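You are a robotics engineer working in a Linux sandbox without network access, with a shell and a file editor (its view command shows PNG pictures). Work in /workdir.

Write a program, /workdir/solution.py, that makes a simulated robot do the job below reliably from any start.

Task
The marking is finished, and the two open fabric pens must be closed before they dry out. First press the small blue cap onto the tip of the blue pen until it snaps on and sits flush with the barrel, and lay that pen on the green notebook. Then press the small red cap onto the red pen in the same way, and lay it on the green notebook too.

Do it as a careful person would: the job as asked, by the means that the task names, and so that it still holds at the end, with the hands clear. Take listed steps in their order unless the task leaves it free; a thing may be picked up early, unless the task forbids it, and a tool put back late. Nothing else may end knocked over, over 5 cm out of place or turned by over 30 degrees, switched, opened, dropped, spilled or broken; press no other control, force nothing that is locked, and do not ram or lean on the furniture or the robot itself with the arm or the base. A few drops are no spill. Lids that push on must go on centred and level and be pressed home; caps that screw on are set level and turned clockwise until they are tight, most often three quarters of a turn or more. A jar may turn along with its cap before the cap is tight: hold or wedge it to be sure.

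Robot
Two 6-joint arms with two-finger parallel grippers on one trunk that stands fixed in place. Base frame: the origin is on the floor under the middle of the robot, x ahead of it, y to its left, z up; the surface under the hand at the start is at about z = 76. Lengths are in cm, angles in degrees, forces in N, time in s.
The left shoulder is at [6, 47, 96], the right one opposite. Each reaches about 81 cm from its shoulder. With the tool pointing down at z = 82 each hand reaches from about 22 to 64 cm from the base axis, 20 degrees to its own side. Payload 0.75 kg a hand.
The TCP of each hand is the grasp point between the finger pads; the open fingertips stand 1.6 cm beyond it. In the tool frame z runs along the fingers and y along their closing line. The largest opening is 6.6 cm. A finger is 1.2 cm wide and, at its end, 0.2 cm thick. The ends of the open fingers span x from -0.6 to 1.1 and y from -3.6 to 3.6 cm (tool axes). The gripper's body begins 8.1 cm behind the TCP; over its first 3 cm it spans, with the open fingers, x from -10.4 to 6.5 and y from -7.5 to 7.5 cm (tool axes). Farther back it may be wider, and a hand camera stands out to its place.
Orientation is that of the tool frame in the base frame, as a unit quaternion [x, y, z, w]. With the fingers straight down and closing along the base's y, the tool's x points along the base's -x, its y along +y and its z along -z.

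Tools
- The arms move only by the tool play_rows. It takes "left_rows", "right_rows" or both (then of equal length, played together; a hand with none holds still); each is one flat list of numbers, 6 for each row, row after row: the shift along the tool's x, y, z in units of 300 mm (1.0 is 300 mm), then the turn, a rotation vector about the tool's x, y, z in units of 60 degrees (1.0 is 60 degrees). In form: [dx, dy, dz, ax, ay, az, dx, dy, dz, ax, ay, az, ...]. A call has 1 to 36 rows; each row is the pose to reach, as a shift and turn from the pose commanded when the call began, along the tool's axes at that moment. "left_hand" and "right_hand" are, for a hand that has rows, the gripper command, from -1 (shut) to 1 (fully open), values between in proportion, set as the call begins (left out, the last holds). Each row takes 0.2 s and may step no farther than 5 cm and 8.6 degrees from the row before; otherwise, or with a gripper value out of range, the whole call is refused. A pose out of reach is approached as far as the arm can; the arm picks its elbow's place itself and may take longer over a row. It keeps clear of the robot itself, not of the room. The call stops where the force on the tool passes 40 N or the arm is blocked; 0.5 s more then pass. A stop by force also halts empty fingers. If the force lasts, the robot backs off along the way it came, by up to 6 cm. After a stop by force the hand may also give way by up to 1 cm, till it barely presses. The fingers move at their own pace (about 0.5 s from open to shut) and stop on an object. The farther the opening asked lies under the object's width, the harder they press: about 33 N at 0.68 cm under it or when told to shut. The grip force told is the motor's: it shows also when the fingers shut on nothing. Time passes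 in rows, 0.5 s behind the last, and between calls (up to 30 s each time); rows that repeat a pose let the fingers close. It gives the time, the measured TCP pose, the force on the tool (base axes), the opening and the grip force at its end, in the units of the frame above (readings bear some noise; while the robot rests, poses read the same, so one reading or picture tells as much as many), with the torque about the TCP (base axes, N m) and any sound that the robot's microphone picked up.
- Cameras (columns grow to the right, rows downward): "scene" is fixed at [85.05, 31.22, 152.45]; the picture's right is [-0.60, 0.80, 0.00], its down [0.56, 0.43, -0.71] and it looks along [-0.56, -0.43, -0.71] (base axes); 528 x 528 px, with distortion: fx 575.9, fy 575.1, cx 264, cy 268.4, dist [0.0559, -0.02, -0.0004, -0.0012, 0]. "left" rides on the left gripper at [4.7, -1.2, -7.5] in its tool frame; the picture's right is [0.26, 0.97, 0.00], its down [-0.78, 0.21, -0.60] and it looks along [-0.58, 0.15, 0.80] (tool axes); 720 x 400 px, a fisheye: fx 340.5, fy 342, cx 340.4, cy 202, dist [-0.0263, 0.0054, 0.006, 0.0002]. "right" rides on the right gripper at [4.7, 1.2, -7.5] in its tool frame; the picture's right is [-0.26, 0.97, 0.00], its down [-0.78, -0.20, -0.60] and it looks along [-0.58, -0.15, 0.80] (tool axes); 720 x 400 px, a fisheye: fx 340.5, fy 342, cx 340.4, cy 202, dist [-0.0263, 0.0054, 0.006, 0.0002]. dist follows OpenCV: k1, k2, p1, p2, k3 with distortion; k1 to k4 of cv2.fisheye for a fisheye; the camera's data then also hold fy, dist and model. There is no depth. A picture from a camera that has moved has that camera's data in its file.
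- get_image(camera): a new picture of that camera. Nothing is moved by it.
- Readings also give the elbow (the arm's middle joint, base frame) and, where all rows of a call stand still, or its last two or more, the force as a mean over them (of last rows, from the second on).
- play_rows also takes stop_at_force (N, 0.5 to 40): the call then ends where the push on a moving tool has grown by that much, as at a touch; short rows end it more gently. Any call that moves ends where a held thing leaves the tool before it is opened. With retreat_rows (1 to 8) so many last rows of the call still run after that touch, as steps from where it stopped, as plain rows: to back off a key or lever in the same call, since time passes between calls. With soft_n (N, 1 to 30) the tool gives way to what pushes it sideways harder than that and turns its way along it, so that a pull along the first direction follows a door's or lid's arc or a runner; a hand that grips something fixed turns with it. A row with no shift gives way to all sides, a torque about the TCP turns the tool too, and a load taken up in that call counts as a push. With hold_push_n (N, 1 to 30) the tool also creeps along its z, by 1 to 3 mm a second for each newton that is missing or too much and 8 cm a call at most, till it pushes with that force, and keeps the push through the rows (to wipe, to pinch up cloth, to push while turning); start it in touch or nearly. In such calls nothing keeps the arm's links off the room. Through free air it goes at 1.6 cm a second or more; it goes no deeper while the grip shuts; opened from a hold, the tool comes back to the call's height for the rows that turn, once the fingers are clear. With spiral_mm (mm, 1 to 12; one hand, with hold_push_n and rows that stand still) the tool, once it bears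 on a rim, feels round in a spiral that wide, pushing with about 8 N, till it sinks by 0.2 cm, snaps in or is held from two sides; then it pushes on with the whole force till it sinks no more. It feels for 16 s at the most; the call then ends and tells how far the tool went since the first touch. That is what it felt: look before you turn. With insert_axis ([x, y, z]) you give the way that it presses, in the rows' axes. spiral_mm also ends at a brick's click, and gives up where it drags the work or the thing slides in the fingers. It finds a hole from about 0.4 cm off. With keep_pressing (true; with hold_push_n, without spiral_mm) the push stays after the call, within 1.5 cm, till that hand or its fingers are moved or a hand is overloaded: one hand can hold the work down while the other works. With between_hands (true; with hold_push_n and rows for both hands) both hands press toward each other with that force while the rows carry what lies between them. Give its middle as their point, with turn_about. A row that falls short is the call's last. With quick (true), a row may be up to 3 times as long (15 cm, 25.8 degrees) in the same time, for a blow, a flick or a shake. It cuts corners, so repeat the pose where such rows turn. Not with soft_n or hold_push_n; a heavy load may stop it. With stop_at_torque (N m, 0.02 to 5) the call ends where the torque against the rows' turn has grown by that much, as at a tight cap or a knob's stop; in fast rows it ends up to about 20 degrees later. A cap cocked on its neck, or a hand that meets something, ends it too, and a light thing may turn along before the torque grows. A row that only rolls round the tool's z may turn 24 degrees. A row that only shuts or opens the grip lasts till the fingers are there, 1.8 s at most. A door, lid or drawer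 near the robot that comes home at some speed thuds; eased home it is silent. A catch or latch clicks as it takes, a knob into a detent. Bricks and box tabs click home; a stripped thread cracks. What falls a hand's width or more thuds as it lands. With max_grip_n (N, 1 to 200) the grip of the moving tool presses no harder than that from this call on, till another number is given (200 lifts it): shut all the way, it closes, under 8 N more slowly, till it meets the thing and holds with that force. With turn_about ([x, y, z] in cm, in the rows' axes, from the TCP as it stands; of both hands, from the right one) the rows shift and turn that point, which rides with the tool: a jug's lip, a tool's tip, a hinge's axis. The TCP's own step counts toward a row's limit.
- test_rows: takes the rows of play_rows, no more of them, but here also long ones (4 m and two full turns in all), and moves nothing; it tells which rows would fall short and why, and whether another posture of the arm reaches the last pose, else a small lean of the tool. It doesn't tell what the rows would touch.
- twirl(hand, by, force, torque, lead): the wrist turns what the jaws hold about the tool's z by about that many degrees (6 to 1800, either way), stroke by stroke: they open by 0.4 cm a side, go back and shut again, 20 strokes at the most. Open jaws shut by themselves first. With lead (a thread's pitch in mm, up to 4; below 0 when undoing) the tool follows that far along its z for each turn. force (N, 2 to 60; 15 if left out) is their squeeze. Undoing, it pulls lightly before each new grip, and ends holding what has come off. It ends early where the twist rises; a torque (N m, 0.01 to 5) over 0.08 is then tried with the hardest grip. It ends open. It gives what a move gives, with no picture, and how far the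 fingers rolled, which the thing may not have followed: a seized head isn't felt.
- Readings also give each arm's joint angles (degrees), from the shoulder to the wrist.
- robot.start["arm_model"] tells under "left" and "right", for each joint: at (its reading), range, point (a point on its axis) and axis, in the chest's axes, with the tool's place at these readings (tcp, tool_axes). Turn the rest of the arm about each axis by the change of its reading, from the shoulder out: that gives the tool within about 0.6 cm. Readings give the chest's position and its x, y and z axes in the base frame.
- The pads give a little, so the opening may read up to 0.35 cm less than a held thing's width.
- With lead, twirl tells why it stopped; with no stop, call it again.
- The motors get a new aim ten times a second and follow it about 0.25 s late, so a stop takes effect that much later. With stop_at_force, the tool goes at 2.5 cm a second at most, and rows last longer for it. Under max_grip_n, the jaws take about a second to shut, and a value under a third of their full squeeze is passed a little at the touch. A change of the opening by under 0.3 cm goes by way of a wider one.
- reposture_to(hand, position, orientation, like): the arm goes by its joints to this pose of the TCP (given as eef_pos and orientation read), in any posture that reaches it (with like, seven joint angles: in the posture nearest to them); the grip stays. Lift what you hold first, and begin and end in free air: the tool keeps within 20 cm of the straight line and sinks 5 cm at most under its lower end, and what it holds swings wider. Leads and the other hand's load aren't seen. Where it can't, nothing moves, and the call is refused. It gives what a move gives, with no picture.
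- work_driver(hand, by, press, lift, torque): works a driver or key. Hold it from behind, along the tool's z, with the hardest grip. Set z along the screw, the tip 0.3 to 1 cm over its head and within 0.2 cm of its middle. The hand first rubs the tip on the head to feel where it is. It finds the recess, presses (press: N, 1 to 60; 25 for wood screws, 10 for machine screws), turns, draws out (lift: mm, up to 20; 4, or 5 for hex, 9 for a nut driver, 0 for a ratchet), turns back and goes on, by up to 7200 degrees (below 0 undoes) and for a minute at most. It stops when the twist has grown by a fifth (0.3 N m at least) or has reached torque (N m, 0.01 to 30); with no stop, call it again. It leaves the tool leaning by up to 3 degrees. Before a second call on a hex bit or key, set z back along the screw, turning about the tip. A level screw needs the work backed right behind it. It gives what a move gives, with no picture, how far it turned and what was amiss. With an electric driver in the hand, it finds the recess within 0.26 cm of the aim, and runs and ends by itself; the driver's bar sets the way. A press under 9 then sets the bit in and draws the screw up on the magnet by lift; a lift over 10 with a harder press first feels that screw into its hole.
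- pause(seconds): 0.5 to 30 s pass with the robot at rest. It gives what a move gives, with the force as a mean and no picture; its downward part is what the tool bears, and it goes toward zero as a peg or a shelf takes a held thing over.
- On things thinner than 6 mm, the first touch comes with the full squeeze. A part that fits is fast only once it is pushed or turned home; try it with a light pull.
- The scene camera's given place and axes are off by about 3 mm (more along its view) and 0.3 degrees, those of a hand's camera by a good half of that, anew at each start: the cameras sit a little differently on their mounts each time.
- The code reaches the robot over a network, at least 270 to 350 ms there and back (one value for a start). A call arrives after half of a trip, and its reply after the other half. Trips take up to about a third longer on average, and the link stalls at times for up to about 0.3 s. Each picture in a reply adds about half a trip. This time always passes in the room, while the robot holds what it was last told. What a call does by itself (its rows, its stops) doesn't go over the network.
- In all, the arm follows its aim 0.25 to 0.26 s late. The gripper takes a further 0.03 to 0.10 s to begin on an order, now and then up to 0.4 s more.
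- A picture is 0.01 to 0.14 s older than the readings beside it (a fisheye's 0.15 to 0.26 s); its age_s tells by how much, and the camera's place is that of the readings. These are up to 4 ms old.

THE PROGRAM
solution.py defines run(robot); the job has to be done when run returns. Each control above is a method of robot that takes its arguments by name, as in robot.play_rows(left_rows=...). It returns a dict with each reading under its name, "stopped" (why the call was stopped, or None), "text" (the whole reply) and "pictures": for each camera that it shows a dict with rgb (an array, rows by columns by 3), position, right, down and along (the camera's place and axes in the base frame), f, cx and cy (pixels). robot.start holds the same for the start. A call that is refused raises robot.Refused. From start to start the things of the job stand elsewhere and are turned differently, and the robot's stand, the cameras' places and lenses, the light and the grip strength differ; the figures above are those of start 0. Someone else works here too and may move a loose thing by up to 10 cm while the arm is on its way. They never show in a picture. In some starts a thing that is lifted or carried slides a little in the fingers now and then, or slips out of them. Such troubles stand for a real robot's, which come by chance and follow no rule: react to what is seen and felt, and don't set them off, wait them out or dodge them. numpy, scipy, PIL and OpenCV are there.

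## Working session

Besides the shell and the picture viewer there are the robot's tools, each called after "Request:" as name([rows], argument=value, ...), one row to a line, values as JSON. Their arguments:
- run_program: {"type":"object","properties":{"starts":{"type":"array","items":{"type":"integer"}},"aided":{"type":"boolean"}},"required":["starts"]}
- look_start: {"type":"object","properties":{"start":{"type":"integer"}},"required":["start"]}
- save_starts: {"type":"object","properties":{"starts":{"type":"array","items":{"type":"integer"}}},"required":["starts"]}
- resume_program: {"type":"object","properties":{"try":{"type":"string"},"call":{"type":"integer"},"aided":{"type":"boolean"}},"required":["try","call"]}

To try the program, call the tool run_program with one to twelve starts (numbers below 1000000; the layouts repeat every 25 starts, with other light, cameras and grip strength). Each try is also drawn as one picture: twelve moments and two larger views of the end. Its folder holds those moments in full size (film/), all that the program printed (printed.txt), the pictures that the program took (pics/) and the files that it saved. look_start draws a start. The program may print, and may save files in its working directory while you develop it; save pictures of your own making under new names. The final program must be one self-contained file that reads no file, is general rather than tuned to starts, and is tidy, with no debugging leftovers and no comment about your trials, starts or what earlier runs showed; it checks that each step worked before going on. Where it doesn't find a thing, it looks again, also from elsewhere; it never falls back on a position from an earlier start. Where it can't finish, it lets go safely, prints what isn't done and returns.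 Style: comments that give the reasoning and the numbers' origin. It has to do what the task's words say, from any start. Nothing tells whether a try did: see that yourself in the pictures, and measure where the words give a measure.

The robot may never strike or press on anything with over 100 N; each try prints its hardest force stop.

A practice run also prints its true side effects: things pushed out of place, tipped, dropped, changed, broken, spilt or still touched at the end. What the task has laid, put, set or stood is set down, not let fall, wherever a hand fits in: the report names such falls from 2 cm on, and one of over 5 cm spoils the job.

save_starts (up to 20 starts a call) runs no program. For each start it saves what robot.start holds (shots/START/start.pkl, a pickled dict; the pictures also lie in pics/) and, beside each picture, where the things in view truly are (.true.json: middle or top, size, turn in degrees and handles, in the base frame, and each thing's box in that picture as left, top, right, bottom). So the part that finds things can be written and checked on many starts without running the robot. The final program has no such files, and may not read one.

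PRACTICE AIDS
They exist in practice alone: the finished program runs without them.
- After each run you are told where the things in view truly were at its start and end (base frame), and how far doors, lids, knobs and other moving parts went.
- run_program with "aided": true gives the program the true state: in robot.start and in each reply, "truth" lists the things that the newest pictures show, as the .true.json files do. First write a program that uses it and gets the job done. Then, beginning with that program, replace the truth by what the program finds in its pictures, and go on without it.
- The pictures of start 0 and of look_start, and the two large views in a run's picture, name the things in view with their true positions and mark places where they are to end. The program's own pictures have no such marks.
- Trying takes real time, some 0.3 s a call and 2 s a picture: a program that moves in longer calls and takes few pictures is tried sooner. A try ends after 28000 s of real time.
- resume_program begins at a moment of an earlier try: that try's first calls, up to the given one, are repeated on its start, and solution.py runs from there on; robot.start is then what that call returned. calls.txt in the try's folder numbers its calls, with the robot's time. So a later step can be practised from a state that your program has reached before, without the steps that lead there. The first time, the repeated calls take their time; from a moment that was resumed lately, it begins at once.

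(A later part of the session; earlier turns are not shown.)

```bash
cd /workdir && cat src/*.py | sed -n 520,860p
```

```text
        the same way. So each try makes the same detour and leads by the last miss.
        """
        detour = 3 * back + 0.6 * self.sideways(goal.p) - 0.6 * self.outward(goal.p)
        for _ in range(4):
            aim = goal.shifted(self.lead)
            way_in = [aim.shifted(detour)] + [aim.shifted(by * back) for by in (3, 2, 1, 0.4, 0)]
            self.play(self.path(way_in[0]) + way_in, opening)
            miss = goal.p - self.pose.p
            self.lead = np.clip(self.lead + miss, -2, 2)
            if norm(miss - 0.5 * back * (miss @ back)) < tolerance:
                break

    def lower(self):
        """Sink until the hand or its load rests on something; tell whether it does.

        The force readings are mostly friction, so the touch shows as a height that no
        longer follows. At 7 N for each cm of command, two steps press with about 4 N.
        """
        self.shift(-0.8 * UP)   # takes up the joints' slack
        heights = [self.pose.p[2]]
        while heights[-1] > TABLE:
            self.shift(-0.3 * UP, row_length=0.12)
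            heights.append(self.pose.p[2])
            if len(heights) > 2 and heights[-3] - heights[-1] < 0.22:
                self.shift(0.7 * UP)   # eases the push; friction keeps the hand where it is
                return True
        return False

    def lift_off(self):
        """Rise just clear of what the hand rests on; the joints' slack takes up 2 to 3 cm."""
        height = self.pose.p[2]
        for step in [1.0] + [0.3] * 10:
            if self.pose.p[2] < height + 0.1:
                self.shift(step * UP)

    def grip(self, rod):
        """Shut the fingers on a rod that was seen between them."""
        self.play([self.aim] * 4, 0.0)
        if not 0.6 < self.opening < 1.6:
            self.release()
            raise Setback(f"the {self.side} hand missed the {rod.kind}")
        _, middle, axis = rod.in_tool(self.pose)
        self.held = Rod(rod.kind, across(middle, Y), unit(across(axis, Y)))   # the pads centre it

    def release(self, opening=AJAR):
        self.held = None
        self.play([self.aim] * 3, opening)


def pose_for(held, rod, closing):
    """The tool's pose that brings a held rod onto another, the fingers closing that way."""
    R = axes(rod.axis, closing) @ axes(held.axis, Y).T
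    return Pose(rod.middle - R @ held.middle, R)


def easiest(arm, offers):
    """The best of some (price, pose) offers, or None if the arm reaches none."""
    best, least = None, np.inf
    for price, pose in sorted(offers, key=lambda offer: offer[0]):
        if price >= least:
            break
        price += arm.strain(pose)
        if price < least:
            best, least = pose, price
    return best


def attitudes(arm, rod):
    """Ways to hold the tool over a resting rod, each with its price.

    Leaning gains reach. Along a lying rod it does no harm while the gripper's body
    (8.1 back; 6.5 and 10.4 out) clears the table; across it, one finger ends higher.
    The tip is to point away from the camera, so that a level hand holds it upward.
    """
    if rod.stands:
        R = arm.hanging(rod.middle).R
        return [(lean, R @ turn(-lean * Y)) for lean in range(0, 45, 5)]
    R = axes(-flat(rod.axis), np.cross(UP, rod.axis))
    return [(abs(lean) + 3 * abs(roll) + 2 * abs(skew), R @ turn(skew * UP) @ turn(roll * X) @ turn(-lean * Y))
            for lean, roll, skew in product(range(-30, 50, 5), range(-21, 22, 7), (-14, 0, 14))]


def grip_pose(arm, rod, place=0.0):
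    """The pose to grip a resting rod, a pen as near as can be to a place along it; or None."""
    places = [place, -5, -3.5, -1.7, 1.7, 3]
    if rod.kind == "cap":   # so that its mouth, and the pen beyond it, will be in view
        places = [0.7 if rod.stands else -0.3]
    return easiest(arm, [(price + 20 * abs(at - place), Pose(rod.at(at) - R @ PADS, R))
                         for (price, R), at in product(attitudes(arm, rod), places)])


def viewing_pose(arm, rod):
    """A pose 9 above the table that shows all of a resting rod, or None."""
    # The picture ends at x = 4.4 in the tool's frame; leave room for a rough guess.
    # A lying cap is seen from 30 degrees aside, to tell its mouth from its top.
    edge = 1.5 if rod.kind != "cap" else -1.0 if rod.stands else -5.0

    def above(R):
        pose = Pose(rod.spine()[0] - edge * R[:, 0], R)
        return pose.backed((pose.p[2] - TABLE - 9) / R[2, 2])

    return easiest(arm, [(price, above(R)) for price, R in attitudes(arm, rod)])


# ----------------------------------------------------------------- the job

# Places on an arm's own side. Capping is where one hand reaches from above and the other
# level, high enough to clear the standing caps; the hands meet there about 110 degrees
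# apart, so their cameras look along planes at right angles. Handing over is midway.
HOME = np.array([30.0, 30.0, 98.0])
CAPPING = np.array([36.0, 13.0, 91.0])
HANDOVER = np.array([37.0, 0.0, 96.0])

SPACING = 3.6    # between the grips of two hands on one pen
SITE_SIZE = 65   # how far from the rest a thing of the job is looked for
TRIES = 8


class Hold(namedtuple("Hold", "place lean")):
    """Where along a pen the pads are, and by how much its tip leans away from the hand."""

    @classmethod
    def of(cls, held):
        return cls((PADS - held.middle) @ held.axis, np.degrees(np.arcsin(held.axis[2])))


# The hold to aim for, and the least and the most that will do. For capping, the fingers
# must stay below the cap's rim; a pen that leans toward its hand makes the two grippers
# meet, and one that leans away or stands high hides the cap behind a finger. For laying,
# a lean of 20 gains 7 in reach, and the gripper's body has to clear the table.
HOLDS = {
    "pen": (Hold(1.9, 0), Hold(0.8, -11), Hold(3.0, 11)),
    "capped": (Hold(-1.7, 20), Hold(-6.0, -32), Hold(4.0, 47)),
}


def sits_well(held):
    _, least, most = HOLDS[held.kind]
    return all(low < value < high for low, value, high in zip(least, Hold.of(held), most))


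def held_endwise(cap):
    """Whether a cap points along the fingers, as when it was picked up standing."""
    return cap.axis[2] < -0.7


def in_hand_leeway(held, pose, slide, tilt):
    """The leeway of a held rod: it may slide along its axis and pivot between the pads.

    The other ways it is fixed, and only the camera's mount errs (0.15, under a degree).
    """
    axis, closing = pose.R @ held.axis, pose.R[:, 1]
    normal, lever = np.cross(closing, axis), (held.middle - PADS) @ held.axis
    shifts = [np.append(way, np.zeros(3)) for way in (slide * axis, 0.15 * normal, 0.15 * closing)]
    tilts = [np.radians(np.append(lever * way, way)) for way in (tilt * normal, 0.7 * closing)]
    return np.column_stack(shifts + tilts)


def held_match(view, colour, held, pose):
    """A held rod as the hand's camera shows it, and whether it has clearly slid."""
    guess = held.in_base(pose)
    evidence = Evidence(view, colour, [guess], 1.0)
    still = locate(evidence, guess, in_hand_leeway(held, pose, 0.25, 2.5))
    slid = locate(evidence, guess, in_hand_leeway(held, pose, 1.0, 12), probes=80)
    # Shadows and glints alone make the freer fit better by up to 1 on a cap, 3 on a pen.
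    clearly = slid.cost < still.cost - (2 if held.kind == "cap" else 4)
    return (slid if clearly else still), clearly


def paired_match(views, colour, holds, offset, doubt):
    """Fit pen and cap together to the pictures of the two hands that hold them.

    The offset between the arms' readings (a shift at the nib and a tilt, known to some cm
    of doubt) moves the pen in the cap's picture, and the cap the other way in the pen's.
    Returns the better offset, the cap, and the matches of the far cap and the far pen.
    """
    guesses = [held.in_base(pose) for held, pose in holds]
    spread = block_diag(leeway(guesses[0], doubt, 4 + doubt, UP, max(0.6, doubt / 2)),
                        *(in_hand_leeway(*hold, 0.3, 5) for hold in holds))

    def placed(x):
        between, *slides = np.split(spread @ x, 3)
        pen, cap = (guess.changed(slide) for guess, slide in zip(guesses, slides))
        shift, tilt = np.split(offset + between, 2)
        lever = (cap.middle - pen.at(NIB)) @ pen.axis
        return ((pen, cap.changed(-np.append(shift + lever * tilt, tilt))),
                (cap, pen.changed(np.append(shift - NIB * tilt, tilt))))

    def misfits(x, blur):
        return np.concatenate([e.misfits(rods, blur) for e, rods in zip(evidence, placed(x))])

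    evidence = [Evidence(view, colour, rods, 0.3 + 2 * doubt) for view, rods in zip(views, placed(np.zeros(15)))]
    best, _ = fit(misfits, 15, int(150 * doubt))
    matches = [e.judge(far, hidden_by=own) for e, (own, far) in zip(evidence, placed(best))]
    return offset + (spread @ best)[:6], placed(best)[1][0], *matches


class Job:
    def __init__(self, robot):
        self.robot = robot
        readings = dict(robot.start)
        self.arms = left, right = [Arm(robot, readings, side) for side in ("left", "right")]
        left.other, right.other = right, left
        self.colour = None
        self.places = {}      # (colour, kind): where that thing was last seen at rest
        self.taken_from = {}  # kind: where it was picked up, a free spot to put it back
        self.mirages = []     # where the scene camera showed a thing that was not there
        self.book = None
        scene = View(robot.start["pictures"]["scene"])
        # Nothing else here is blue, so the blue things tell where the work lies.
        self.site = HANDOVER
        for key in product(("blue", "red"), ("pen", "cap")):
            for rod in resting_rods(scene, *key, self.site, SITE_SIZE)[:1]:
                self.places[key] = rod
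                if key[0] == "blue":
                    self.site = rod.middle

    def view(self, camera):
        return View(self.robot.get_image(camera=camera)["pictures"][camera])

    def holder(self, kind):
        return next((arm for arm in self.arms if arm.held and arm.held.kind == kind), None)

    def nearest_arm(self, point):
        return min(self.arms, key=lambda arm: norm(point - arm.shoulder))

    def go_home(self, arm):
        arm.travel(arm.hanging(HOME * arm.mirror))

    def make_way(self, arm, point):
        """Keep a hand 25 from where the other will work: each stands out up to 10.4."""
        here, home = arm.pose.p, (HOME + [-6, 8, -8]) * arm.mirror
        wrist = arm.pose.backed(arm.hand).p
        if min(norm(flat(part - point)) for part in (here, wrist)) < 25:
            stops = [p for p in np.linspace(here, home, 12) if norm(flat(p - point)) > 26
                     and arm.strain(arm.hanging(p)) < 10]
            arm.travel(arm.hanging((stops + [home])[0]))

    # Finding things

    def overlook(self, arm, spot):
        """A hand camera's picture of the table round a spot and beyond it."""
        R = arm.hanging(spot).R
        # The fingers hide least at 14 degrees from the tool's axis, 4.7 ahead of the camera.
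        offers = [(lean, Pose(flat(spot) + (TABLE + 16) * UP
                              + R[:, 0] * (22 * np.tan(np.radians(lean + 14)) - 4.7), R @ turn(-lean * Y)))
                  for lean in range(0, 45, 5)]
        pose = easiest(arm, offers)
        if pose:
            self.make_way(arm.other, pose.p)
            arm.travel(pose, None if arm.held else OPEN)
        return self.view(arm.side)

    def searching_views(self):
        """Ever more pictures of the table, each with whether it is from afar."""
        yield self.view("scene"), True
        for arm in sorted(self.arms, key=lambda arm: -arm.pose.p[2]):
            self.go_home(arm)
        yield self.view("scene"), True
        for heading, arm, reach in product((50, 75, 20, -10), self.arms[::-1], (34, 47, 62)):
            way = turn(-heading * UP) @ X * arm.mirror
            yield self.overlook(arm, arm.shoulder + reach * way), False

    def whereabouts(self, kind):
        """Roughly where a thing rests."""
        key = self.colour, kind
        views = self.searching_views()
        while key not in self.places:
            view, from_afar = next(views, (None, None))
            if view is None:
                raise LookupError(f"the {self.colour} {kind} is nowhere in sight")
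            held = [arm.held.in_base(arm.pose) for arm in self.arms if arm.held]
            for rod in resting_rods(view, *key, self.site, SITE_SIZE):
                ray = unit(rod.middle - view.eye)[None]
                in_hand = any(clearance(view.eye, ray, other)[0] < 1.5 for other in held)
                disproved = any(norm(rod.middle - p) < 2 for p in self.mirages)
                if not in_hand and not (from_afar and disproved) and \
                        any(grip_pose(arm, rod) for arm in self.arms):
                    self.places.setdefault(key, rod)
        return self.places[key]

    def find_book(self):
        """Gather green until it spans the notebook; glare may hide it from the scene camera."""
        points = green_points(self.view("scene"))
        if len(points):
            self.book = Book.around(points)
            if self.book.whole:
                return
        views = self.searching_views()
        while not self.book:
            view, _ = next(views, (None, None))
            if view is None:
                raise LookupError("the green notebook is nowhere in sight")
            if len(green_points(view)):
                self.book = Book.around(green_points(view))
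        arm, points = self.nearest_arm(self.book.middle), points[:0]
        for ahead in (-7, 6, -11, 12, 0):
            spot = self.book.middle + ahead * arm.outward(self.book.middle)
            points = np.vstack([points, green_points(self.overlook(arm, spot))])
            if len(points):
                self.book = Book.around(points)
                if self.book.whole:
                    return
        self.book = None
        raise Setback("the notebook could not be made out")

    def inspect(self, arm, rod):
        """A resting thing as seen from close by, and that picture; follows it if it was moved."""
        key = self.colour, rod.kind
        for _ in range(4):
            pose = viewing_pose(arm, rod)
            if not pose:
                break
            self.make_way(arm.other, pose.p)
            arm.travel(pose, OPEN)
            view = self.view(arm.side)
            seen = resting_rods(view, *key, rod.middle, 14)
            if not seen:
                self.mirages.append(self.places.pop(key, rod).middle)
                break
            if rod.kind == "capped" and seen[0].axis @ rod.axis < 0:   # both its ends look alike
                seen[0] = Rod("capped", seen[0].at(2 * CAPPED_MIDDLE), -seen[0].axis)
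            moved = norm(seen[0].spine() - rod.spine(), axis=1).max()
            turned = seen[0].axis @ rod.axis < 0.8
            rod = self.places[key] = seen[0]
            if moved < 5 and not turned:
                return rod, view
        raise Setback(f"the {self.colour} {rod.kind} is not where it was seen")

    def regard(self, arm):
        """A held thing as its hand's camera shows it, and that picture.

        One camera tells depth poorly, so the hold is noted anew only where it clearly slid.
        """
        arm.check_grip()
        view = self.view(arm.side)
        match, slid = held_match(view, self.colour, arm.held, arm.pose)
        if slid:
            arm.held = match.rod.in_tool(arm.pose)
        return match.rod, view
```

```bash
cd /workdir && cat src/*.py | sed -n 860,1190p
```

```text
    def sight(self, arm, rod, sideways, depth):
        """A thing that a hand is to take, some cm from a guess, and whether all of it shows."""
        evidence = Evidence(self.view(arm.side), self.colour, [rod], 0.5 + 2.5 * sideways)
        spread = leeway(rod, sideways, 4 + sideways, arm.pose.R[:, 2], depth)
        match = locate(evidence, rod, spread, probes=int(140 * sideways))
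        if match.agrees < 0.6 or match.filled < 0.15:
            raise Setback(f"the {self.colour} {rod.kind} is not before the {arm.side} hand")
        return match.rod, match.agrees > 0.88 and match.filled > 0.45

    # Taking and putting

    def pick(self, arm, rod, place=0.0):
        def hover(height, tolerance):
            goal = grip_pose(arm, rod, place)
            if not goal:
                raise Setback(f"the {arm.side} hand cannot reach the {rod.kind}")
            arm.settle(goal.shifted(height * UP), UP, tolerance, 4.0 if rod.stands else AJAR)

        self.put_back(arm)
        rod, _ = self.inspect(arm, rod)
        hover(2.5, 0.6)
        # A hand's error in angle shifts things sideways in its picture, but hardly in depth.
        rod, clear = self.sight(arm, rod, 0.6, 0.3)
        if not clear:
            raise Setback(f"the {self.colour} {rod.kind} does not lie as it did")
        if rod.stands:
            hover(0.0, 0.2)
        else:
            hover(2.0, 0.2)
            arm.lower()
        arm.grip(rod)
        self.taken_from[rod.kind] = self.places.pop((self.colour, rod.kind))
        arm.shift(8 * UP)

    def hand_over(self, giver, hold):
        """Pass a pen in the air, both hands level, as nearly into a hold as the giver leaves room."""
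        taker, kind = giver.other, giver.held.kind
        taken = Hold.of(giver.held).place
        places = [min(hold.place, taken - SPACING), max(hold.place, taken + SPACING)]
        place = min(places, key=lambda p: abs(p - hold.place) if 0.7 - NIB < p < SHOULDER - 0.7 else np.inf)
        axis = turn(hold.lean * Y) @ -X
        wanted = Rod(kind, PADS - [0, 0, 0.3] - place * axis, axis)
        outward = np.array([arm.outward(HANDOVER)[:2] for arm in (giver, taker)])
        slant = np.linalg.solve(outward, [giver.held.axis[2], axis[2]])
        slant /= max(1, norm(slant) / 0.8)
        rod = Rod(kind, HANDOVER, np.append(slant, np.sqrt(1 - slant @ slant)))

        def onto(arm, held):
            return pose_for(held, rod, np.cross(rod.axis, arm.outward(HANDOVER)))

        self.put_back(taker)
        self.make_way(taker, HANDOVER)
        giver.travel(onto(giver, giver.held))
        rod, _ = self.regard(giver)
        # The readings of two level hands differ by up to 5, so the taker comes near
        # only once it has the whole pen before its fingers.
        stages = [(7, OPEN, 2.5, 1.0), (3, AJAR, 0.5, 0.5)]
        try:
            for _ in range(6):
                distance, opening, *doubts = stages[0]
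                goal = onto(taker, wanted)
                taker.travel(goal.backed(distance).shifted((distance - 3) / 2 * goal.R[:, 0]), opening)
                giver.check_grip()
                guess, (rod, clear) = rod, self.sight(taker, rod, *doubts)
                if clear and norm(rod.middle - guess.middle) < distance / 3:
                    stages.pop(0)
                if not stages:
                    break
            else:
                raise Setback(f"the {taker.side} hand gets no clear sight of the pen")
            goal = onto(taker, wanted)
            taker.settle(goal, back=-goal.R[:, 2], tolerance=0.3)
            taker.grip(rod)
        except Setback:
            taker.shift(-6 * taker.aim.R[:, 2])
            raise
        giver.release()
        giver.shift(-7 * giver.aim.R[:, 2])
        self.go_home(giver)

    def resting_pose(self, arm, offers):
        """The easiest pose that brings the held thing onto one of some priced rods."""
        poses = []
        for (price, rod), roll in product(offers, (0, -8, 8, -16, 16, -24, 24)):
            closing = arm.sideways(rod.middle) if rod.stands else np.cross(UP, rod.axis)
            poses.append((price + 3 * abs(roll), pose_for(arm.held, rod, turn(roll * rod.axis) @ closing)))
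        return easiest(arm, poses)

    def set_down(self, arm, goal):
        arm.settle(goal.shifted(2.5 * UP), tolerance=0.5)
        if not arm.lower():
            raise Setback("nothing bears the thing where it was to be laid")
        self.places[self.colour, arm.held.kind] = arm.held.in_base(arm.pose)
        arm.lift_off()     # or the opening fingers would drag the notebook along
        arm.release(1.7)   # the pen comes to rest between the fingers and cannot roll off
        arm.shift(6 * UP, AJAR)

    def put_back(self, arm):
        """Set what a hand holds down where it was picked up, by the other hand if need be."""
        if not arm.held:
            return
        kind = arm.held.kind
        origin = self.taken_from.get(kind) or self.taken_from["pen"]
        if kind == "cap" and arm.held.stands:
            rods = [Rod(kind, flat(origin.middle) + (TABLE + CAP_HALF) * UP, UP)]
        else:
            rods = [Rod(kind, flat(origin.middle) + (TABLE + 0.6) * UP, turn(yaw * UP) @ X)
                    for yaw in range(0, 360, 15)]
        goal = self.resting_pose(arm, [(20 * norm(r.axis - origin.axis), r) for r in rods])
        if goal:
            self.make_way(arm.other, goal.p)
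            arm.travel(goal.shifted(8 * UP))
            self.set_down(arm, goal)
        elif kind != "cap" and not arm.other.held and self.nearest_arm(origin.middle) is arm.other:
            self.hand_over(arm, Hold(-2, 35))
            self.put_back(arm.other)
        else:
            raise Setback(f"the {arm.side} hand finds no place for the {kind}")

    def fetch_pen(self, arm, kind):
        """Get a pen to sit well in a hand: if need be from the other hand, or there and back."""
        hold = HOLDS[kind][0]
        meanwhile = Hold(hold.place - np.copysign(SPACING, hold.place), 0)
        if not self.holder(kind):
            rod = self.whereabouts(kind)
            own = grip_pose(arm, rod, hold.place)
            if own and sits_well(rod.in_tool(own)) or not grip_pose(arm.other, rod, meanwhile.place):
                self.pick(arm, rod, hold.place)
            else:
                self.pick(arm.other, rod, meanwhile.place)
        for _ in range(4):
            giver = self.holder(kind)
            self.regard(giver)
            if giver is arm and sits_well(arm.held):
                return
            self.hand_over(giver, meanwhile if giver is arm else hold)
        raise Setback("the pen keeps sliding in the fingers")

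    # Capping

    def line_up(self, holder, presser):
        """Bring the cap's mouth just over the nib; return the pen's axis and the gap left.

        Each camera tells well what is off sideways in its picture, and the two together
        tell all. `pen` is the pen where the pressing hand has to meet it.
        """
        pen, cap = (arm.held.in_base(arm.pose) for arm in (holder, presser))
        offset, located, outward = np.zeros(6), False, presser.outward(pen.middle)
        # Until both cameras have shown the other hand's part, the cap stays well clear,
        # and to the side where neither it nor the holder's finger blocks a view.
        # A level hand sees only 2.7 below the cap, so it first looks from beside the pen.
        wary = [(3.0, 1.5, 1.4)] if held_endwise(presser.held) else [(-2.0, -8.0, 2.4), (1.5, 0.7, 1.0)]
        for _ in range(8):
            gap, beyond, doubt = (1.2, 0.0, 0.4) if located else wary[0]
            wary = wary[-1:]
            wanted = Rod("cap", pen.at(NIB + gap + CAP_HALF) + beyond * outward, pen.axis)
            goal = pose_for(cap.in_tool(presser.pose), wanted, presser.sideways(pen.middle))
            presser.settle(goal, tolerance=0.3 * doubt)
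            holder.check_grip()
            views = [self.view(arm.side) for arm in (holder, presser)]
            holds = [(arm.held, arm.pose) for arm in (holder, presser)]
            offset, cap, far_cap, far_pen = paired_match(views, self.colour, holds, offset, doubt)
            if far_pen.agrees < 0.7 or far_pen.filled < 0.35:
                raise Setback("the pen does not show below the cap")
            # From below, about half of the cap is its black mouth.
            pen, located = far_pen.rod, far_cap.agrees > 0.8 and far_cap.filled > 0.2
            way = cap.at(-CAP_HALF) - pen.at(NIB)
            # The cone guides the cap from 0.35 off, and the soft arms yield a few degrees.
            if located and norm(across(way, pen.axis)) < 0.17 \
                    and cap.axis @ pen.axis > np.cos(np.radians(4.5)):
                return pen.axis, way @ pen.axis
        raise Setback("the cap would not line up with the pen")

    def press(self, holder, presser, axis, gap):
        """Push the cap down the pen's axis until it snaps.

        The two arms act as a spring of 2.5 N for each cm by which the command runs ahead.
        """
        apart = (presser.pose.p - holder.pose.p) @ axis
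        pushed = advance = 0.0
        while pushed - advance < 7 and advance < gap + NIB - SHOULDER + 2:
            snapped = "snap" in presser.shift(-0.5 * axis)
            pushed += 0.5
            advance = apart - (presser.pose.p - holder.pose.p) @ axis
            if snapped:
                presser.shift(-0.5 * axis)   # seats it against the barrel
                presser.shift((pushed + 0.5 - advance) * axis)   # unloads the arms
                return
            holder.check_grip()
            if advance < gap + 0.5 and pushed - advance > 1.5:
                raise Setback("the nib has met the cap's rim")
        raise Setback("the cap did not snap on")

    def wears_cap(self, arm):
        """Whether the held pen's outline fits better with a cap than without."""
        arm.check_grip()
        pens = [arm.held._replace(kind=kind).in_base(arm.pose) for kind in ("capped", "pen")]
        evidence = Evidence(self.view(arm.side), self.colour, pens[:1], 1.0)
        capped, bare = (locate(evidence, pen, in_hand_leeway(arm.held, arm.pose, 0.6, 6)) for pen in pens)
        return capped.cost < bare.cost

    def close_pen(self):
        if self.holder("capped") or (self.colour, "capped") in self.places:
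            return
        if not self.book:
            self.find_book()
        presser = self.holder("cap") or self.nearest_arm(self.book.middle)
        if not self.holder("cap") and not grip_pose(presser, self.whereabouts("cap")):
            presser = presser.other
        holder = presser.other
        self.fetch_pen(holder, "pen")
        if not presser.held:
            self.pick(presser, self.whereabouts("cap"))

        pen = Rod("pen", CAPPING * presser.mirror if held_endwise(presser.held) else HANDOVER, UP)
        cap = Rod("cap", pen.at(NIB + 5 + CAP_HALF), UP)
        self.make_way(holder, pen.middle)
        for arm, rod in ((presser, cap), (holder, pen)):
            arm.check_grip()
            arm.travel(pose_for(arm.held, rod, arm.sideways(pen.middle)))
        try:
            for arm in self.arms:
                self.regard(arm)
            if not sits_well(holder.held):
                raise Setback("the pen has slid in the fingers")
            self.press(holder, presser, *self.line_up(holder, presser))
            holder.held = holder.held._replace(kind="capped")
            presser.release()
        finally:
            presser.shift(max(0, cap.middle[2] + 1 - presser.aim.p[2]) * UP)
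            self.go_home(presser)
        if not self.wears_cap(holder):
            holder.held = holder.held._replace(kind="pen")
            raise Setback("the cap has not stayed on the pen")

    # Laying

    def laying_pose(self, arm):
        """Where to lay the pen: well inside the notebook's edges, and clear of the other pen."""
        laid = [rod.spine() for (colour, kind), rod in self.places.items() if kind == "capped"]
        offers = []
        for yaw, x, y in product(range(0, 360, 15), range(-4, 5, 2), range(-5, 6)):
            axis = self.book.R @ turn(yaw * UP) @ X
            middle = flat(self.book.middle + self.book.R @ [x, y, 0]) + (BOOK_TOP + 0.6) * UP
            rod = Rod("capped", middle - CAPPED_MIDDLE * axis, axis)
            margin = self.book.margins(rod.spine()).min()
            room = min([norm(rod.spine()[:, None] - other, axis=2).min() for other in laid] + [4])
            if margin > 0 and room > 2.5:
                offers.append((15 * max(0, 3.5 - margin) + 15 * (4 - room) + 4 * abs(abs(y) - 2), rod))
        pose = self.resting_pose(arm, offers)
        if not pose:
            raise Setback("no free place on the notebook is within reach")
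        return pose

    def lay(self, arm):
        goal = self.laying_pose(arm)
        self.make_way(arm.other, goal.p)
        arm.travel(goal.shifted(8 * UP))
        # Green outside the notebook's edges, beyond each camera's error, means it has moved.
        for view, error in ((self.regard(arm)[1], 3.0), (self.view("scene"), 2.2)):
            if np.sum(self.book.margins(green_points(view)) < -error) > 20:
                self.find_book()
                break
        if not sits_well(arm.held):
            raise Setback("the pen has slid in the fingers")
        goal = self.laying_pose(arm)
        arm.travel(goal.shifted(7 * UP))
        self.set_down(arm, goal)

    def lies_on_book(self, arm):
        """Look whether the pen, with its cap on, rests on the green."""
        rod = self.whereabouts("capped")
        if not viewing_pose(arm, rod):
            return False
        rod, view = self.inspect(arm, rod)
        return Evidence(view, self.colour, [rod], 1).on_cover(rod) \
            and self.book.margins(rod.spine()).min() > -1.5

    def deliver(self):
        if not self.book:
            self.find_book()
        arm = self.nearest_arm(self.book.middle)
        if self.holder("capped") or not self.lies_on_book(arm):
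            self.fetch_pen(arm, "capped")
            self.lay(arm)
            if not self.lies_on_book(arm):
                self.book = None
                raise Setback(f"the {self.colour} pen does not lie on the notebook")

    def persist(self, colour, step):
        self.colour = colour
        for left in reversed(range(TRIES)):
            try:
                for arm in self.arms:
                    arm.check_grip()
                return step()
            except Setback as setback:
                if not left:
                    raise
                print(f"Trying again: {setback}.")

    def withdraw(self):
        """Set down whatever is still held, a cap first, and take the hands clear."""
        steps = [lambda kind=kind: self.holder(kind) and self.put_back(self.holder(kind))
                 for kind in ("cap", "pen", "capped")]
        for step in steps + [lambda arm=arm: self.go_home(arm) for arm in self.arms]:
            try:
                step()
            except (Setback, self.robot.Refused) as trouble:
                print(f"While withdrawing: {trouble}.")


def run(robot):
    job = Job(robot)
    steps = [("blue", job.close_pen, "cap the blue pen"),
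             ("blue", job.deliver, "lay the blue pen on the notebook"),
             ("red", job.close_pen, "cap the red pen"),
             ("red", job.deliver, "lay the red pen on the notebook"),
             ("blue", job.deliver, "see that the blue pen still lies there")]
    try:
        while steps:
            job.persist(*steps[0][:2])
            steps.pop(0)
        print("Both pens are capped and lie on the notebook.")
    except (Setback, LookupError, robot.Refused) as trouble:
        print(f"Giving up: {trouble}. Not done: {'; '.join(step[2] for step in steps)}.")
    job.withdraw()
```

```bash
cd /workdir && cat /tmp/t.py; cat dev/trace.py; cat dev/build.sh; cat dev/sub.py; cat dev/tr.sh; ls runs | tail -30
```

```text
import glob,re,sys
for f in sorted(glob.glob('src/*.py'))+['dev/draw.py']: exec(open(f).read())
S=pickle.load(open('/tmp/sights.pkl','rb')); ims=[]; cnt={}
def variant(v,col,k):
    v.masks={}; m=v.mask(col)
    rgb=cv2.GaussianBlur(v.rgb.astype(np.float32),(0,0),.9); bright=rgb.max(2)>70
    if k>=3:
        ch=COLOURS[col][0]; ex=rgb[...,ch]-np.delete(rgb,ch,2).max(2)
        if col=='blue': m=m|((ex>6)&(cv2.dilate(m,np.ones((15,15)))>0)&(ex>.5*cv2.dilate(ex,np.ones((3,3)))))
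    if k>=2: m=m|(cv2.morphologyEx(m,cv2.MORPH_CLOSE,cv2.getStructuringElement(cv2.MORPH_ELLIPSE,(21,21)))&bright)
    if k>=1: m=m|(ndimage.binary_fill_holes(m)&bright)
    v.masks[col]=m.astype(np.uint8)
for s in S:
    g=Rod(*s['guess']); P=Pose(*s['pose']); run=s['name'].split(':')[0]
    if g.middle[2]<85: continue
    cnt[run]=cnt.get(run,0)+1
    if cnt[run]>4 or run=='11_8' and cnt[run]>1: continue
    v=View(s['pic']); out=[]; R=[]
    for k in range(4):
        variant(v,s['col'],k); sw=2.5 if g.in_tool(P).middle[2]>6 else .6
        m=locate(Evidence(v,s['col'],[g],.5+2.5*sw),g,leeway(g,sw,5,P.R[:,2],1),int(140*sw)); R.append(m.rod)
        out.append(f'{(m.rod.at(-1.7)-g.at(-1.7))@P.R[:,2]:5.2f}[{m.rod.at(-1.7)@[.55,.835,0]:.2f}] {m.agrees:.2f} {m.filled:.2f}')
    print(f"{s['name']:10} {s['col']:4} {s['width']} {g.in_tool(P).middle[2]:.0f}",' | '.join(out), R[2].in_tool(Pose(*s['grip'])).at(-1.7) if s['grip'] else '')
    if s['name'] in('12_8:72','12_8:76','12_13:72','12_13:74','12_13:76','10_6:68','12_11:75'): ims+=[(strip(v,s['col'],[R[2]],s['name'],1.4)[:420],strip(v,s['col'],[R[3]],s['name'],1.4)[:420])]
mont([i[0] for i in ims]+[i[1] for i in ims],7,'/tmp/m.png')

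# ---- development tracing (not part of the final program)
import pickle, traceback, functools
np.set_printoptions(precision=2, suppress=True, linewidth=200)
import builtins, sys
OUT = []
def print(*a, **k):
    OUT.append(' '.join(map(str, a)))
    if 'V' in globals() or not (OUT[-1][0].isdigit() or OUT[-1].startswith('      TRUE') or 'heard: snap' in OUT[-1]): builtins.print(NOW['n'], OUT[-1][:600 if 'Traceback' not in OUT[-1] else None])
LOG = []; NOW = {'t': 0, 'n': 0}
def _show(x):
    if isinstance(x, Arm): return x.side
    if isinstance(x, Match): return f'{_show(x.rod)} a{x.agrees:.2f} f{x.filled:.2f} c{x.cost:.1f}'
    if isinstance(x, Rod): return f'{x.kind}{x.middle}{x.axis}'
    if isinstance(x, Pose): return f'P{x.p}z{x.R[:,2]}x{x.R[:,0]}'
    if isinstance(x, View): return f'view{getattr(x,"n",0)}'
    if isinstance(x, (Job, Evidence)): return ''
    if isinstance(x, np.ndarray): return str(x) if x.size < 7 else ''
    if isinstance(x, (list, tuple)): return '[' + ', '.join(map(_show, x)) + ']'
    if isinstance(x, float): return f'{x:.2f}'
    return str(x)
def _note(view, rod): LOG.append(('fit', getattr(view, 'n', 0), tuple(rod), JOB[0].colour))
def _trace(owner, name):
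    f = owner[name] if isinstance(owner, dict) else getattr(owner, name)
    @functools.wraps(f)
    def g(*a, **k):
        try: r = f(*a, **k)
        except Exception as e:
            print(f"{NOW['n']} {NOW['t']:.0f}s {name}", *map(_show, a), 'RAISED', repr(e)); raise
        extra = ''; shown = a; res = r
        arms = [x for x in a if isinstance(x, Arm)]
        if name == 'grip': extra = ' held ' + ' '.join(_show(x.held) + f' w{x.opening}' for x in arms)
        if name in ('settle', 'lower'): extra = f' at {arms[0].pose.p} lead {arms[0].lead}'; shown = a[:2]
        if name == 'held_match':
            _note(a[0], r[0].rod); shown = [a[0], a[2]]; res = [r[0]._replace(rod=r[0].rod.in_tool(a[3])), r[1]]; extra = f'gain {LAST[-2].cost - LAST[-1].cost:.1f}'
        if name == 'paired_match':
            cap, pen = r[1], r[3].rod; way = cap.at(-CAP_HALF) - pen.at(NIB); shown = [a[4] if len(a) > 4 else k['doubt']]; res = r[0]
            extra = ' '.join(f'a{m.agrees:.2f} f{m.filled:.2f}' for m in r[2:]) + f' OFF {across(way, pen.axis)} gap {way@pen.axis:.2f} ang {np.degrees(cap.axis-pen.axis)}'
            for v, m in zip(a[0], r[2:]): _note(v, m.rod)
            _note(a[0][1], cap)
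        if name == 'sight': extra = f'a{LAST[-1].agrees:.2f} f{LAST[-1].filled:.2f}'; LOG.append(('fit', NOW['n'], tuple(r[0]), a[0].colour))
        if name == 'resting_rods' and r and JOB[0]: _note(a[0], r[0])
        if name == 'find_book': extra = f'{a[0].book.middle} {a[0].book.size}'
        print(f"{NOW['n']} {NOW['t']:.0f}s {name}", *map(_show, shown), '->', _show(res), extra)
        return r
    if isinstance(owner, dict): owner[name] = g
    else: setattr(owner, name, g)
for _n in ('held_match', 'paired_match', 'resting_rods'): _trace(globals(), _n)
for _n in ('settle', 'lower', 'grip'): _trace(Arm, _n)
for _n in ('find_book', 'sight', 'press', 'hand_over', 'laying_pose', 'lies_on_book', 'wears_cap', 'set_down', 'overlook'): _trace(Job, _n)
_locate = locate; LAST = []
def locate(*a, **k):
    LAST.append(_locate(*a, **k)); return LAST[-1]
_view = Job.view
JOB = [None]
def _view2(self, camera):
    JOB[0] = self; v = _view(self, camera); v.n = NOW['n']; return v
Job.view = _view2
class Spy:
    def __init__(s, r):
        s.r = r; s.start = r.start; s.Refused = r.Refused; s.last = None
        LOG.append(('call', 0, 'start', dict(r.start)))
    def __getattr__(s, name):
        def call(**k):
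            rep = getattr(s.r, name)(**k); NOW['n'] += 1; NOW['t'] = rep.get('t', NOW['t'])
            LOG.append(('call', NOW['n'], name, dict(rep)))
            t = [l for l in rep['text'].split('\n') if not l.startswith(('left_', 'right_', 'chest', 't:', 'left joints', 'right joints', 'taken', 'stops so far'))]
            if t: print('   !!', NOW['n'], t)
            if name == 'get_image' and 'truth' in rep:
                now = [(o['name'][:7], o['centre'], o.get('yaw'), o.get('tilt')) for o in rep['truth'] if 'pen' in o['name'] or 'note' in o['name']]
                new = [o for o in now if o not in (s.last or [])]; s.last = (s.last or []) + new
                if new: print('      TRUE', new)
            return rep
        return call
if 'DROP' in globals():   # practice: let go of a thing once, right after lifting it
    _pick = Job.pick
    def _pick2(self, arm, rod, *a):
        _pick(self, arm, rod, *a); key = self.colour, rod.kind
        if key in DROP:
            yaw, tip, down = DROP.pop(key); yaw *= np.sin(1e3 * self.robot.start["left_eef_pos"][0]); P = arm.aim; arm.play(arm.path(Pose(P.p - down * UP, turn(yaw * UP) @ P.R @ turn(-tip * Y))))
            held = arm.held; arm.release(); arm.held = held; arm.play([arm.aim] * 4, 0.0)
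    Job.pick = _pick2
_run = run
def run(robot):
    try: _run(Spy(robot))
    except Exception: print(traceback.format_exc())
    if 'V' not in globals(): pickle.dump(LOG, open('log.pkl', 'wb')); open('trace.txt', 'w').write('\n'.join(OUT) + '\n')
#!/bin/sh
# build.sh [dev [extra line]]: join the sources into solution.py (dev: with tracing; e.g. "DROP={('blue','cap'):(yaw,tip,down)}")
cd /workdir && cat src/*.py > solution.py && [ "$1" = dev ] && echo "$2" >> solution.py && cat dev/trace.py >> solution.py
python3 -m py_compile solution.py && rm -rf __pycache__ && wc -l solution.py
def sub(f,*pairs):
    f={'h':'src/10_head.py','v':'src/20_vision.py','a':'src/30_arm.py','j':'src/40_job.py'}.get(f,f); s=open(f).read()
    for a,b in zip(pairs[::2],pairs[1::2]):
        if isinstance(a,tuple):
            assert s.count(a[0])==1,(f,a,s.count(a[0])); i=s.index(a[0]); j=s.index(a[1],i+1); s=s[:i]+b+s[j:]
        else:
            assert s.count(a)==1,(f,a,s.count(a)); s=s.replace(a,b)
    open(f,'w').write(s)
#!/bin/sh
# tr.sh run start from to [width]
awk -v a=$3 -v b=$4 '/^[0-9]/{n=$1+0} n>=a && n<=b' runs/$(printf %03d $1)_start$2/trace.txt | sed 's/  */ /g; s/\[ /[/g' | cut -c1-${5:-230}
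003_start0
004_start0
005_start0
006_start0
007_start25
008_start0
009_start0
009_start1
010_start2
010_start3
010_start4
010_start5
010_start6
010_start7
011_start10
011_start2
011_start3
011_start5
011_start8
011_start9
012_start10
012_start11
012_start12
012_start13
012_start14
012_start8
```

```bash
cd /workdir && cat dev/calls.py; dev/tr.sh 12 10 78 110 260; python3 dev/calls.py 12_10 right 78 108 2>&1 | tail -40
```

```text
"""python3 dev/calls.py run side a b"""
import glob,sys
for f in ('src/10_head.py','src/20_vision.py','dev/draw.py'): exec(open(f).read())
L,C=load(sys.argv[1]); h=sys.argv[2]
for a,b in zip(sys.argv[3::2],sys.argv[4::2]):
  for e in L:
    if e[0]=='call' and int(a)<=e[1]<=int(b) and e[2]!='get_image':
        r=e[3]; print(e[1],r['t'],np.array(r[h+'_eef_pos']),'F',np.array(r[h+'_force']),'w',r[h+'_grip_width'],r[h+'_finger_force'],np.array(r[h+'_joint angles']),r.get('heard',''),r['stopped'] or '')
  print()
78 129s laying_pose right -> P[54.27 -22.74 78.58]z[0.32 0.13 -0.94]x[-0.86 -0.37 -0.34] 
80 134s settle right P[54.27 -22.74 81.08]z[0.32 0.13 -0.94]x[-0.86 -0.37 -0.34] -> None at [54.37 -22.45 81.34] lead [0. -0.17 -0.52]
 !! 88 ['stopped in row 2 (right hand): the force on the tool passed its limit at 40 N (the readings are from after the stop); the commanded pose is now the measured one']
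88 145s lower right RAISED Setback('the right arm stopped: stopped in row 2 (right hand): the force on the tool passed its limit at 40 N (the readings are from after the stop); the commanded pose is now the measured one')
88 145s set_down right P[54.27 -22.74 78.58]z[0.32 0.13 -0.94]x[-0.86 -0.37 -0.34] RAISED Setback('the right arm stopped: stopped in row 2 (right hand): the force on the tool passed its limit at 40 N (the readings are from after the stop); the commanded pose i
Trying again: the right arm stopped: stopped in row 2 (right hand): the force on the tool passed its limit at 40 N (the readings are from after the stop); the commanded pose is now the measured one.
 TRUE [('blue fa', [56.4, -21.3, 79.0], -71.0, 89), ('noteboo', [55.7, -20.6, 76.7], 98.0, 0), ('pen cap', [61.8, -19.4, 79.1], -71.0, 89)]
89 145s held_match view89 capped[-1.76 0. 1.31][-0.94 0. 0.34] -> [capped[-1.82 -0.03 1.36][-0.94 -0.01 0.35] a1.00 f0.78 c80.1, False] gain 0.1
89 145s laying_pose right -> P[54.27 -22.74 78.58]z[0.32 0.13 -0.94]x[-0.86 -0.37 -0.34] 
 TRUE [('blue fa', [55.7, -21.8, 85.0], -70.0, 91), ('pen cap', [61.2, -19.9, 84.9], -70.0, 91)]
92 150s held_match view92 capped[-1.76 0. 1.31][-0.94 0. 0.34] -> [capped[-1.85 -0.07 1.32][-0.94 -0.02 0.34] a1.00 f0.79 c74.1, False] gain 0.1
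 TRUE [('blue fa', [55.7, -21.8, 85.1], -70.0, 91)]
93 150s laying_pose right -> P[54.27 -22.74 78.58]z[0.32 0.13 -0.94]x[-0.86 -0.37 -0.34] 
95 155s settle right P[54.27 -22.74 81.08]z[0.32 0.13 -0.94]x[-0.86 -0.37 -0.34] -> None at [54.38 -22.75 81.37] lead [-0.11 -0.17 -0.82]
 !! 103 ['stopped in row 2 (right hand): the force on the tool passed its limit at 40 N (the readings are from after the stop); the commanded pose is now the measured one']
103 166s lower right RAISED Setback('the right arm stopped: stopped in row 2 (right hand): the force on the tool passed its limit at 40 N (the readings are from after the stop); the commanded pose is now the measured one')
103 166s set_down right P[54.27 -22.74 78.58]z[0.32 0.13 -0.94]x[-0.86 -0.37 -0.34] RAISED Setback('the right arm stopped: stopped in row 2 (right hand): the force on the tool passed its limit at 40 N (the readings are from after the stop); the commanded pose 
Trying again: the right arm stopped: stopped in row 2 (right hand): the force on the tool passed its limit at 40 N (the readings are from after the stop); the commanded pose is now the measured one.
 TRUE [('blue fa', [56.4, -21.6, 79.0], -71.0, 89), ('noteboo', [55.7, -20.5, 76.7], 98.0, 0), ('pen cap', [61.9, -19.7, 79.1], -72.0, 89)]
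104 166s held_match view104 capped[-1.76 0. 1.31][-0.94 0. 0.34] -> [capped[-1.83 -0.02 1.38][-0.93 -0.01 0.36] a1.00 f0.79 c80.9, False] gain 0.2
104 166s laying_pose right -> P[54.27 -22.74 78.58]z[0.32 0.13 -0.94]x[-0.86 -0.37 -0.34] 
 TRUE [('blue fa', [55.7, -22.0, 85.0], -70.0, 92), ('pen cap', [61.1, -20.1, 84.7], -69.0, 92)]
107 170s held_match view107 capped[-1.76 0. 1.31][-0.94 0. 0.34] -> [capped[-1.8 -0.05 1.35][-0.94 -0.01 0.35] a1.00 f0.79 c82.3, False] gain 0.1
 TRUE [('pen cap', [61.1, -20.1, 84.8], -69.0, 92)]
108 170s laying_pose right -> P[54.27 -22.74 78.58]z[0.32 0.13 -0.94]x[-0.86 -0.37 -0.34] 
110 175s settle right P[54.27 -22.74 81.08]z[0.32 0.13 -0.94]x[-0.86 -0.37 -0.34] -> None at [54.24 -22.74 81.12] lead [-0.08 -0.17 -0.86]
79 132.2 [ 54.25 -22.66  86.1 ] F [-4.1 -2.   4.5] w 0.77 25.0 [27.4 30.9  0.  86.6 -2.5 42.2  5.9]  
80 134.4 [ 54.37 -22.45  81.34] F [-4.2 -1.   4.5] w 0.77 25.0 [27.5 36.   0.  87.9 -2.9 35.9  6.6]  
81 135.5 [ 54.47 -22.4   80.62] F [0.3 0.8 5.2] w 0.77 24.9 [27.5 36.9  0.  87.9 -2.9 34.9  6.6]  
82 136.9 [ 54.54 -22.4   80.37] F [3.6 2.  5.5] w 0.77 25.2 [27.5 37.1  0.  88.  -3.  34.4  6.6]  
83 138.4 [ 54.54 -22.44  80.12] F [2.  1.9 5.2] w 0.77 25.2 [27.5 37.4  0.  88.  -3.  34.1  6.6]  
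84 139.8 [ 54.51 -22.42  79.8 ] F [2.  0.  4.4] w 0.77 25.2 [27.5 37.8  0.  88.1 -3.  33.7  6.6]  
85 141.4 [ 54.54 -22.45  79.43] F [0.4 0.  4.6] w 0.77 25.0 [27.5 38.2  0.  88.1 -3.1 33.3  6.6]  
86 142.9 [ 54.52 -22.45  79.11] F [-0.2  0.   3.9] w 0.77 25.1 [27.4 38.5  0.  88.2 -3.1 33.   6.6]  
87 144.3 [ 54.54 -22.46  78.86] F [-0.9 -0.5  5.9] w 0.77 25.1 [27.4 38.8  0.  88.2 -3.1 32.6  6.7]  
88 145.4 [ 54.52 -22.4   78.85] F [-1.7 -0.5 -0.5] w 0.77 25.4 [27.4 38.8  0.  88.3 -2.8 32.4  6.2]  stopped in row 2 (right hand): the force on the tool passed its limit at 40 N (the readings are from after the stop); the commanded pose is now the measured one
90 148.2 [ 54.06 -22.62  83.35] F [-1.5  0.6 -2.6] w 0.77 25.2 [27.5 33.9  0.  86.8 -2.2 40.7  5.6]  
91 149.5 [ 53.84 -22.84  84.95] F [ 1.6  1.7 -2.1] w 0.77 24.9 [27.4 32.1  0.  86.5 -2.2 43.1  5.6]  
94 152.4 [ 54.2 -22.7  85.2] F [11.4  6.9  0. ] w 0.77 24.9 [27.3 31.9  0.  86.5 -2.3 42.1  5.7]  
95 154.6 [ 54.38 -22.75  81.37] F [-5.3 -1.6  4.2] w 0.77 26.0 [27.2 35.5  0.  88.7 -2.6 35.2  6.1]  
96 155.7 [ 54.51 -22.67  80.76] F [1.8 1.6 5.8] w 0.77 25.3 [27.2 36.3  0.  88.7 -2.6 34.1  6.1]  
97 157.1 [ 54.52 -22.7   80.37] F [0.8 0.9 4.6] w 0.77 25.1 [27.2 36.7  0.  88.8 -2.7 33.7  6.1]  
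98 158.5 [ 54.52 -22.69  80.09] F [1.7 1.4 5.3] w 0.77 25.1 [27.1 37.1  0.  88.8 -2.7 33.2  6.1]  
99 159.9 [ 54.53 -22.71  79.82] F [1.6 1.6 5.2] w 0.77 24.7 [27.1 37.4  0.  88.9 -2.7 32.8  6.2]  
100 161.4 [ 54.52 -22.72  79.52] F [ 1.7 -0.3  5.2] w 0.77 25.2 [27.1 37.7  0.  88.9 -2.7 32.5  6.2]  
101 162.9 [ 54.51 -22.75  79.18] F [ 0.3 -0.1  4.7] w 0.77 25.3 [27.1 38.1  0.  89.  -2.8 32.2  6.3]  
102 164.3 [ 54.5  -22.76  78.85] F [-4.6 -1.3  6. ] w 0.77 25.8 [27.1 38.5  0.  89.  -2.8 31.9  6.3]  
103 165.5 [ 54.57 -22.7   78.86] F [-1.5 -0.7  0.2] w 0.77 25.0 [27.1 38.5  0.  89.  -2.8 31.5  6.6]  stopped in row 2 (right hand): the force on the tool passed its limit at 40 N (the readings are from after the stop); the commanded pose is now the measured one
105 168.3 [ 53.99 -22.97  83.35] F [-1.   0.3 -2.2] w 0.76 24.9 [27.1 33.5  0.  87.7 -2.3 39.9  6. ]  
106 169.5 [ 53.81 -23.08  84.92] F [-0.5 -0.4 -3. ] w 0.76 24.9 [27.1 32.   0.  86.8 -2.2 43.2  5.5]  
```

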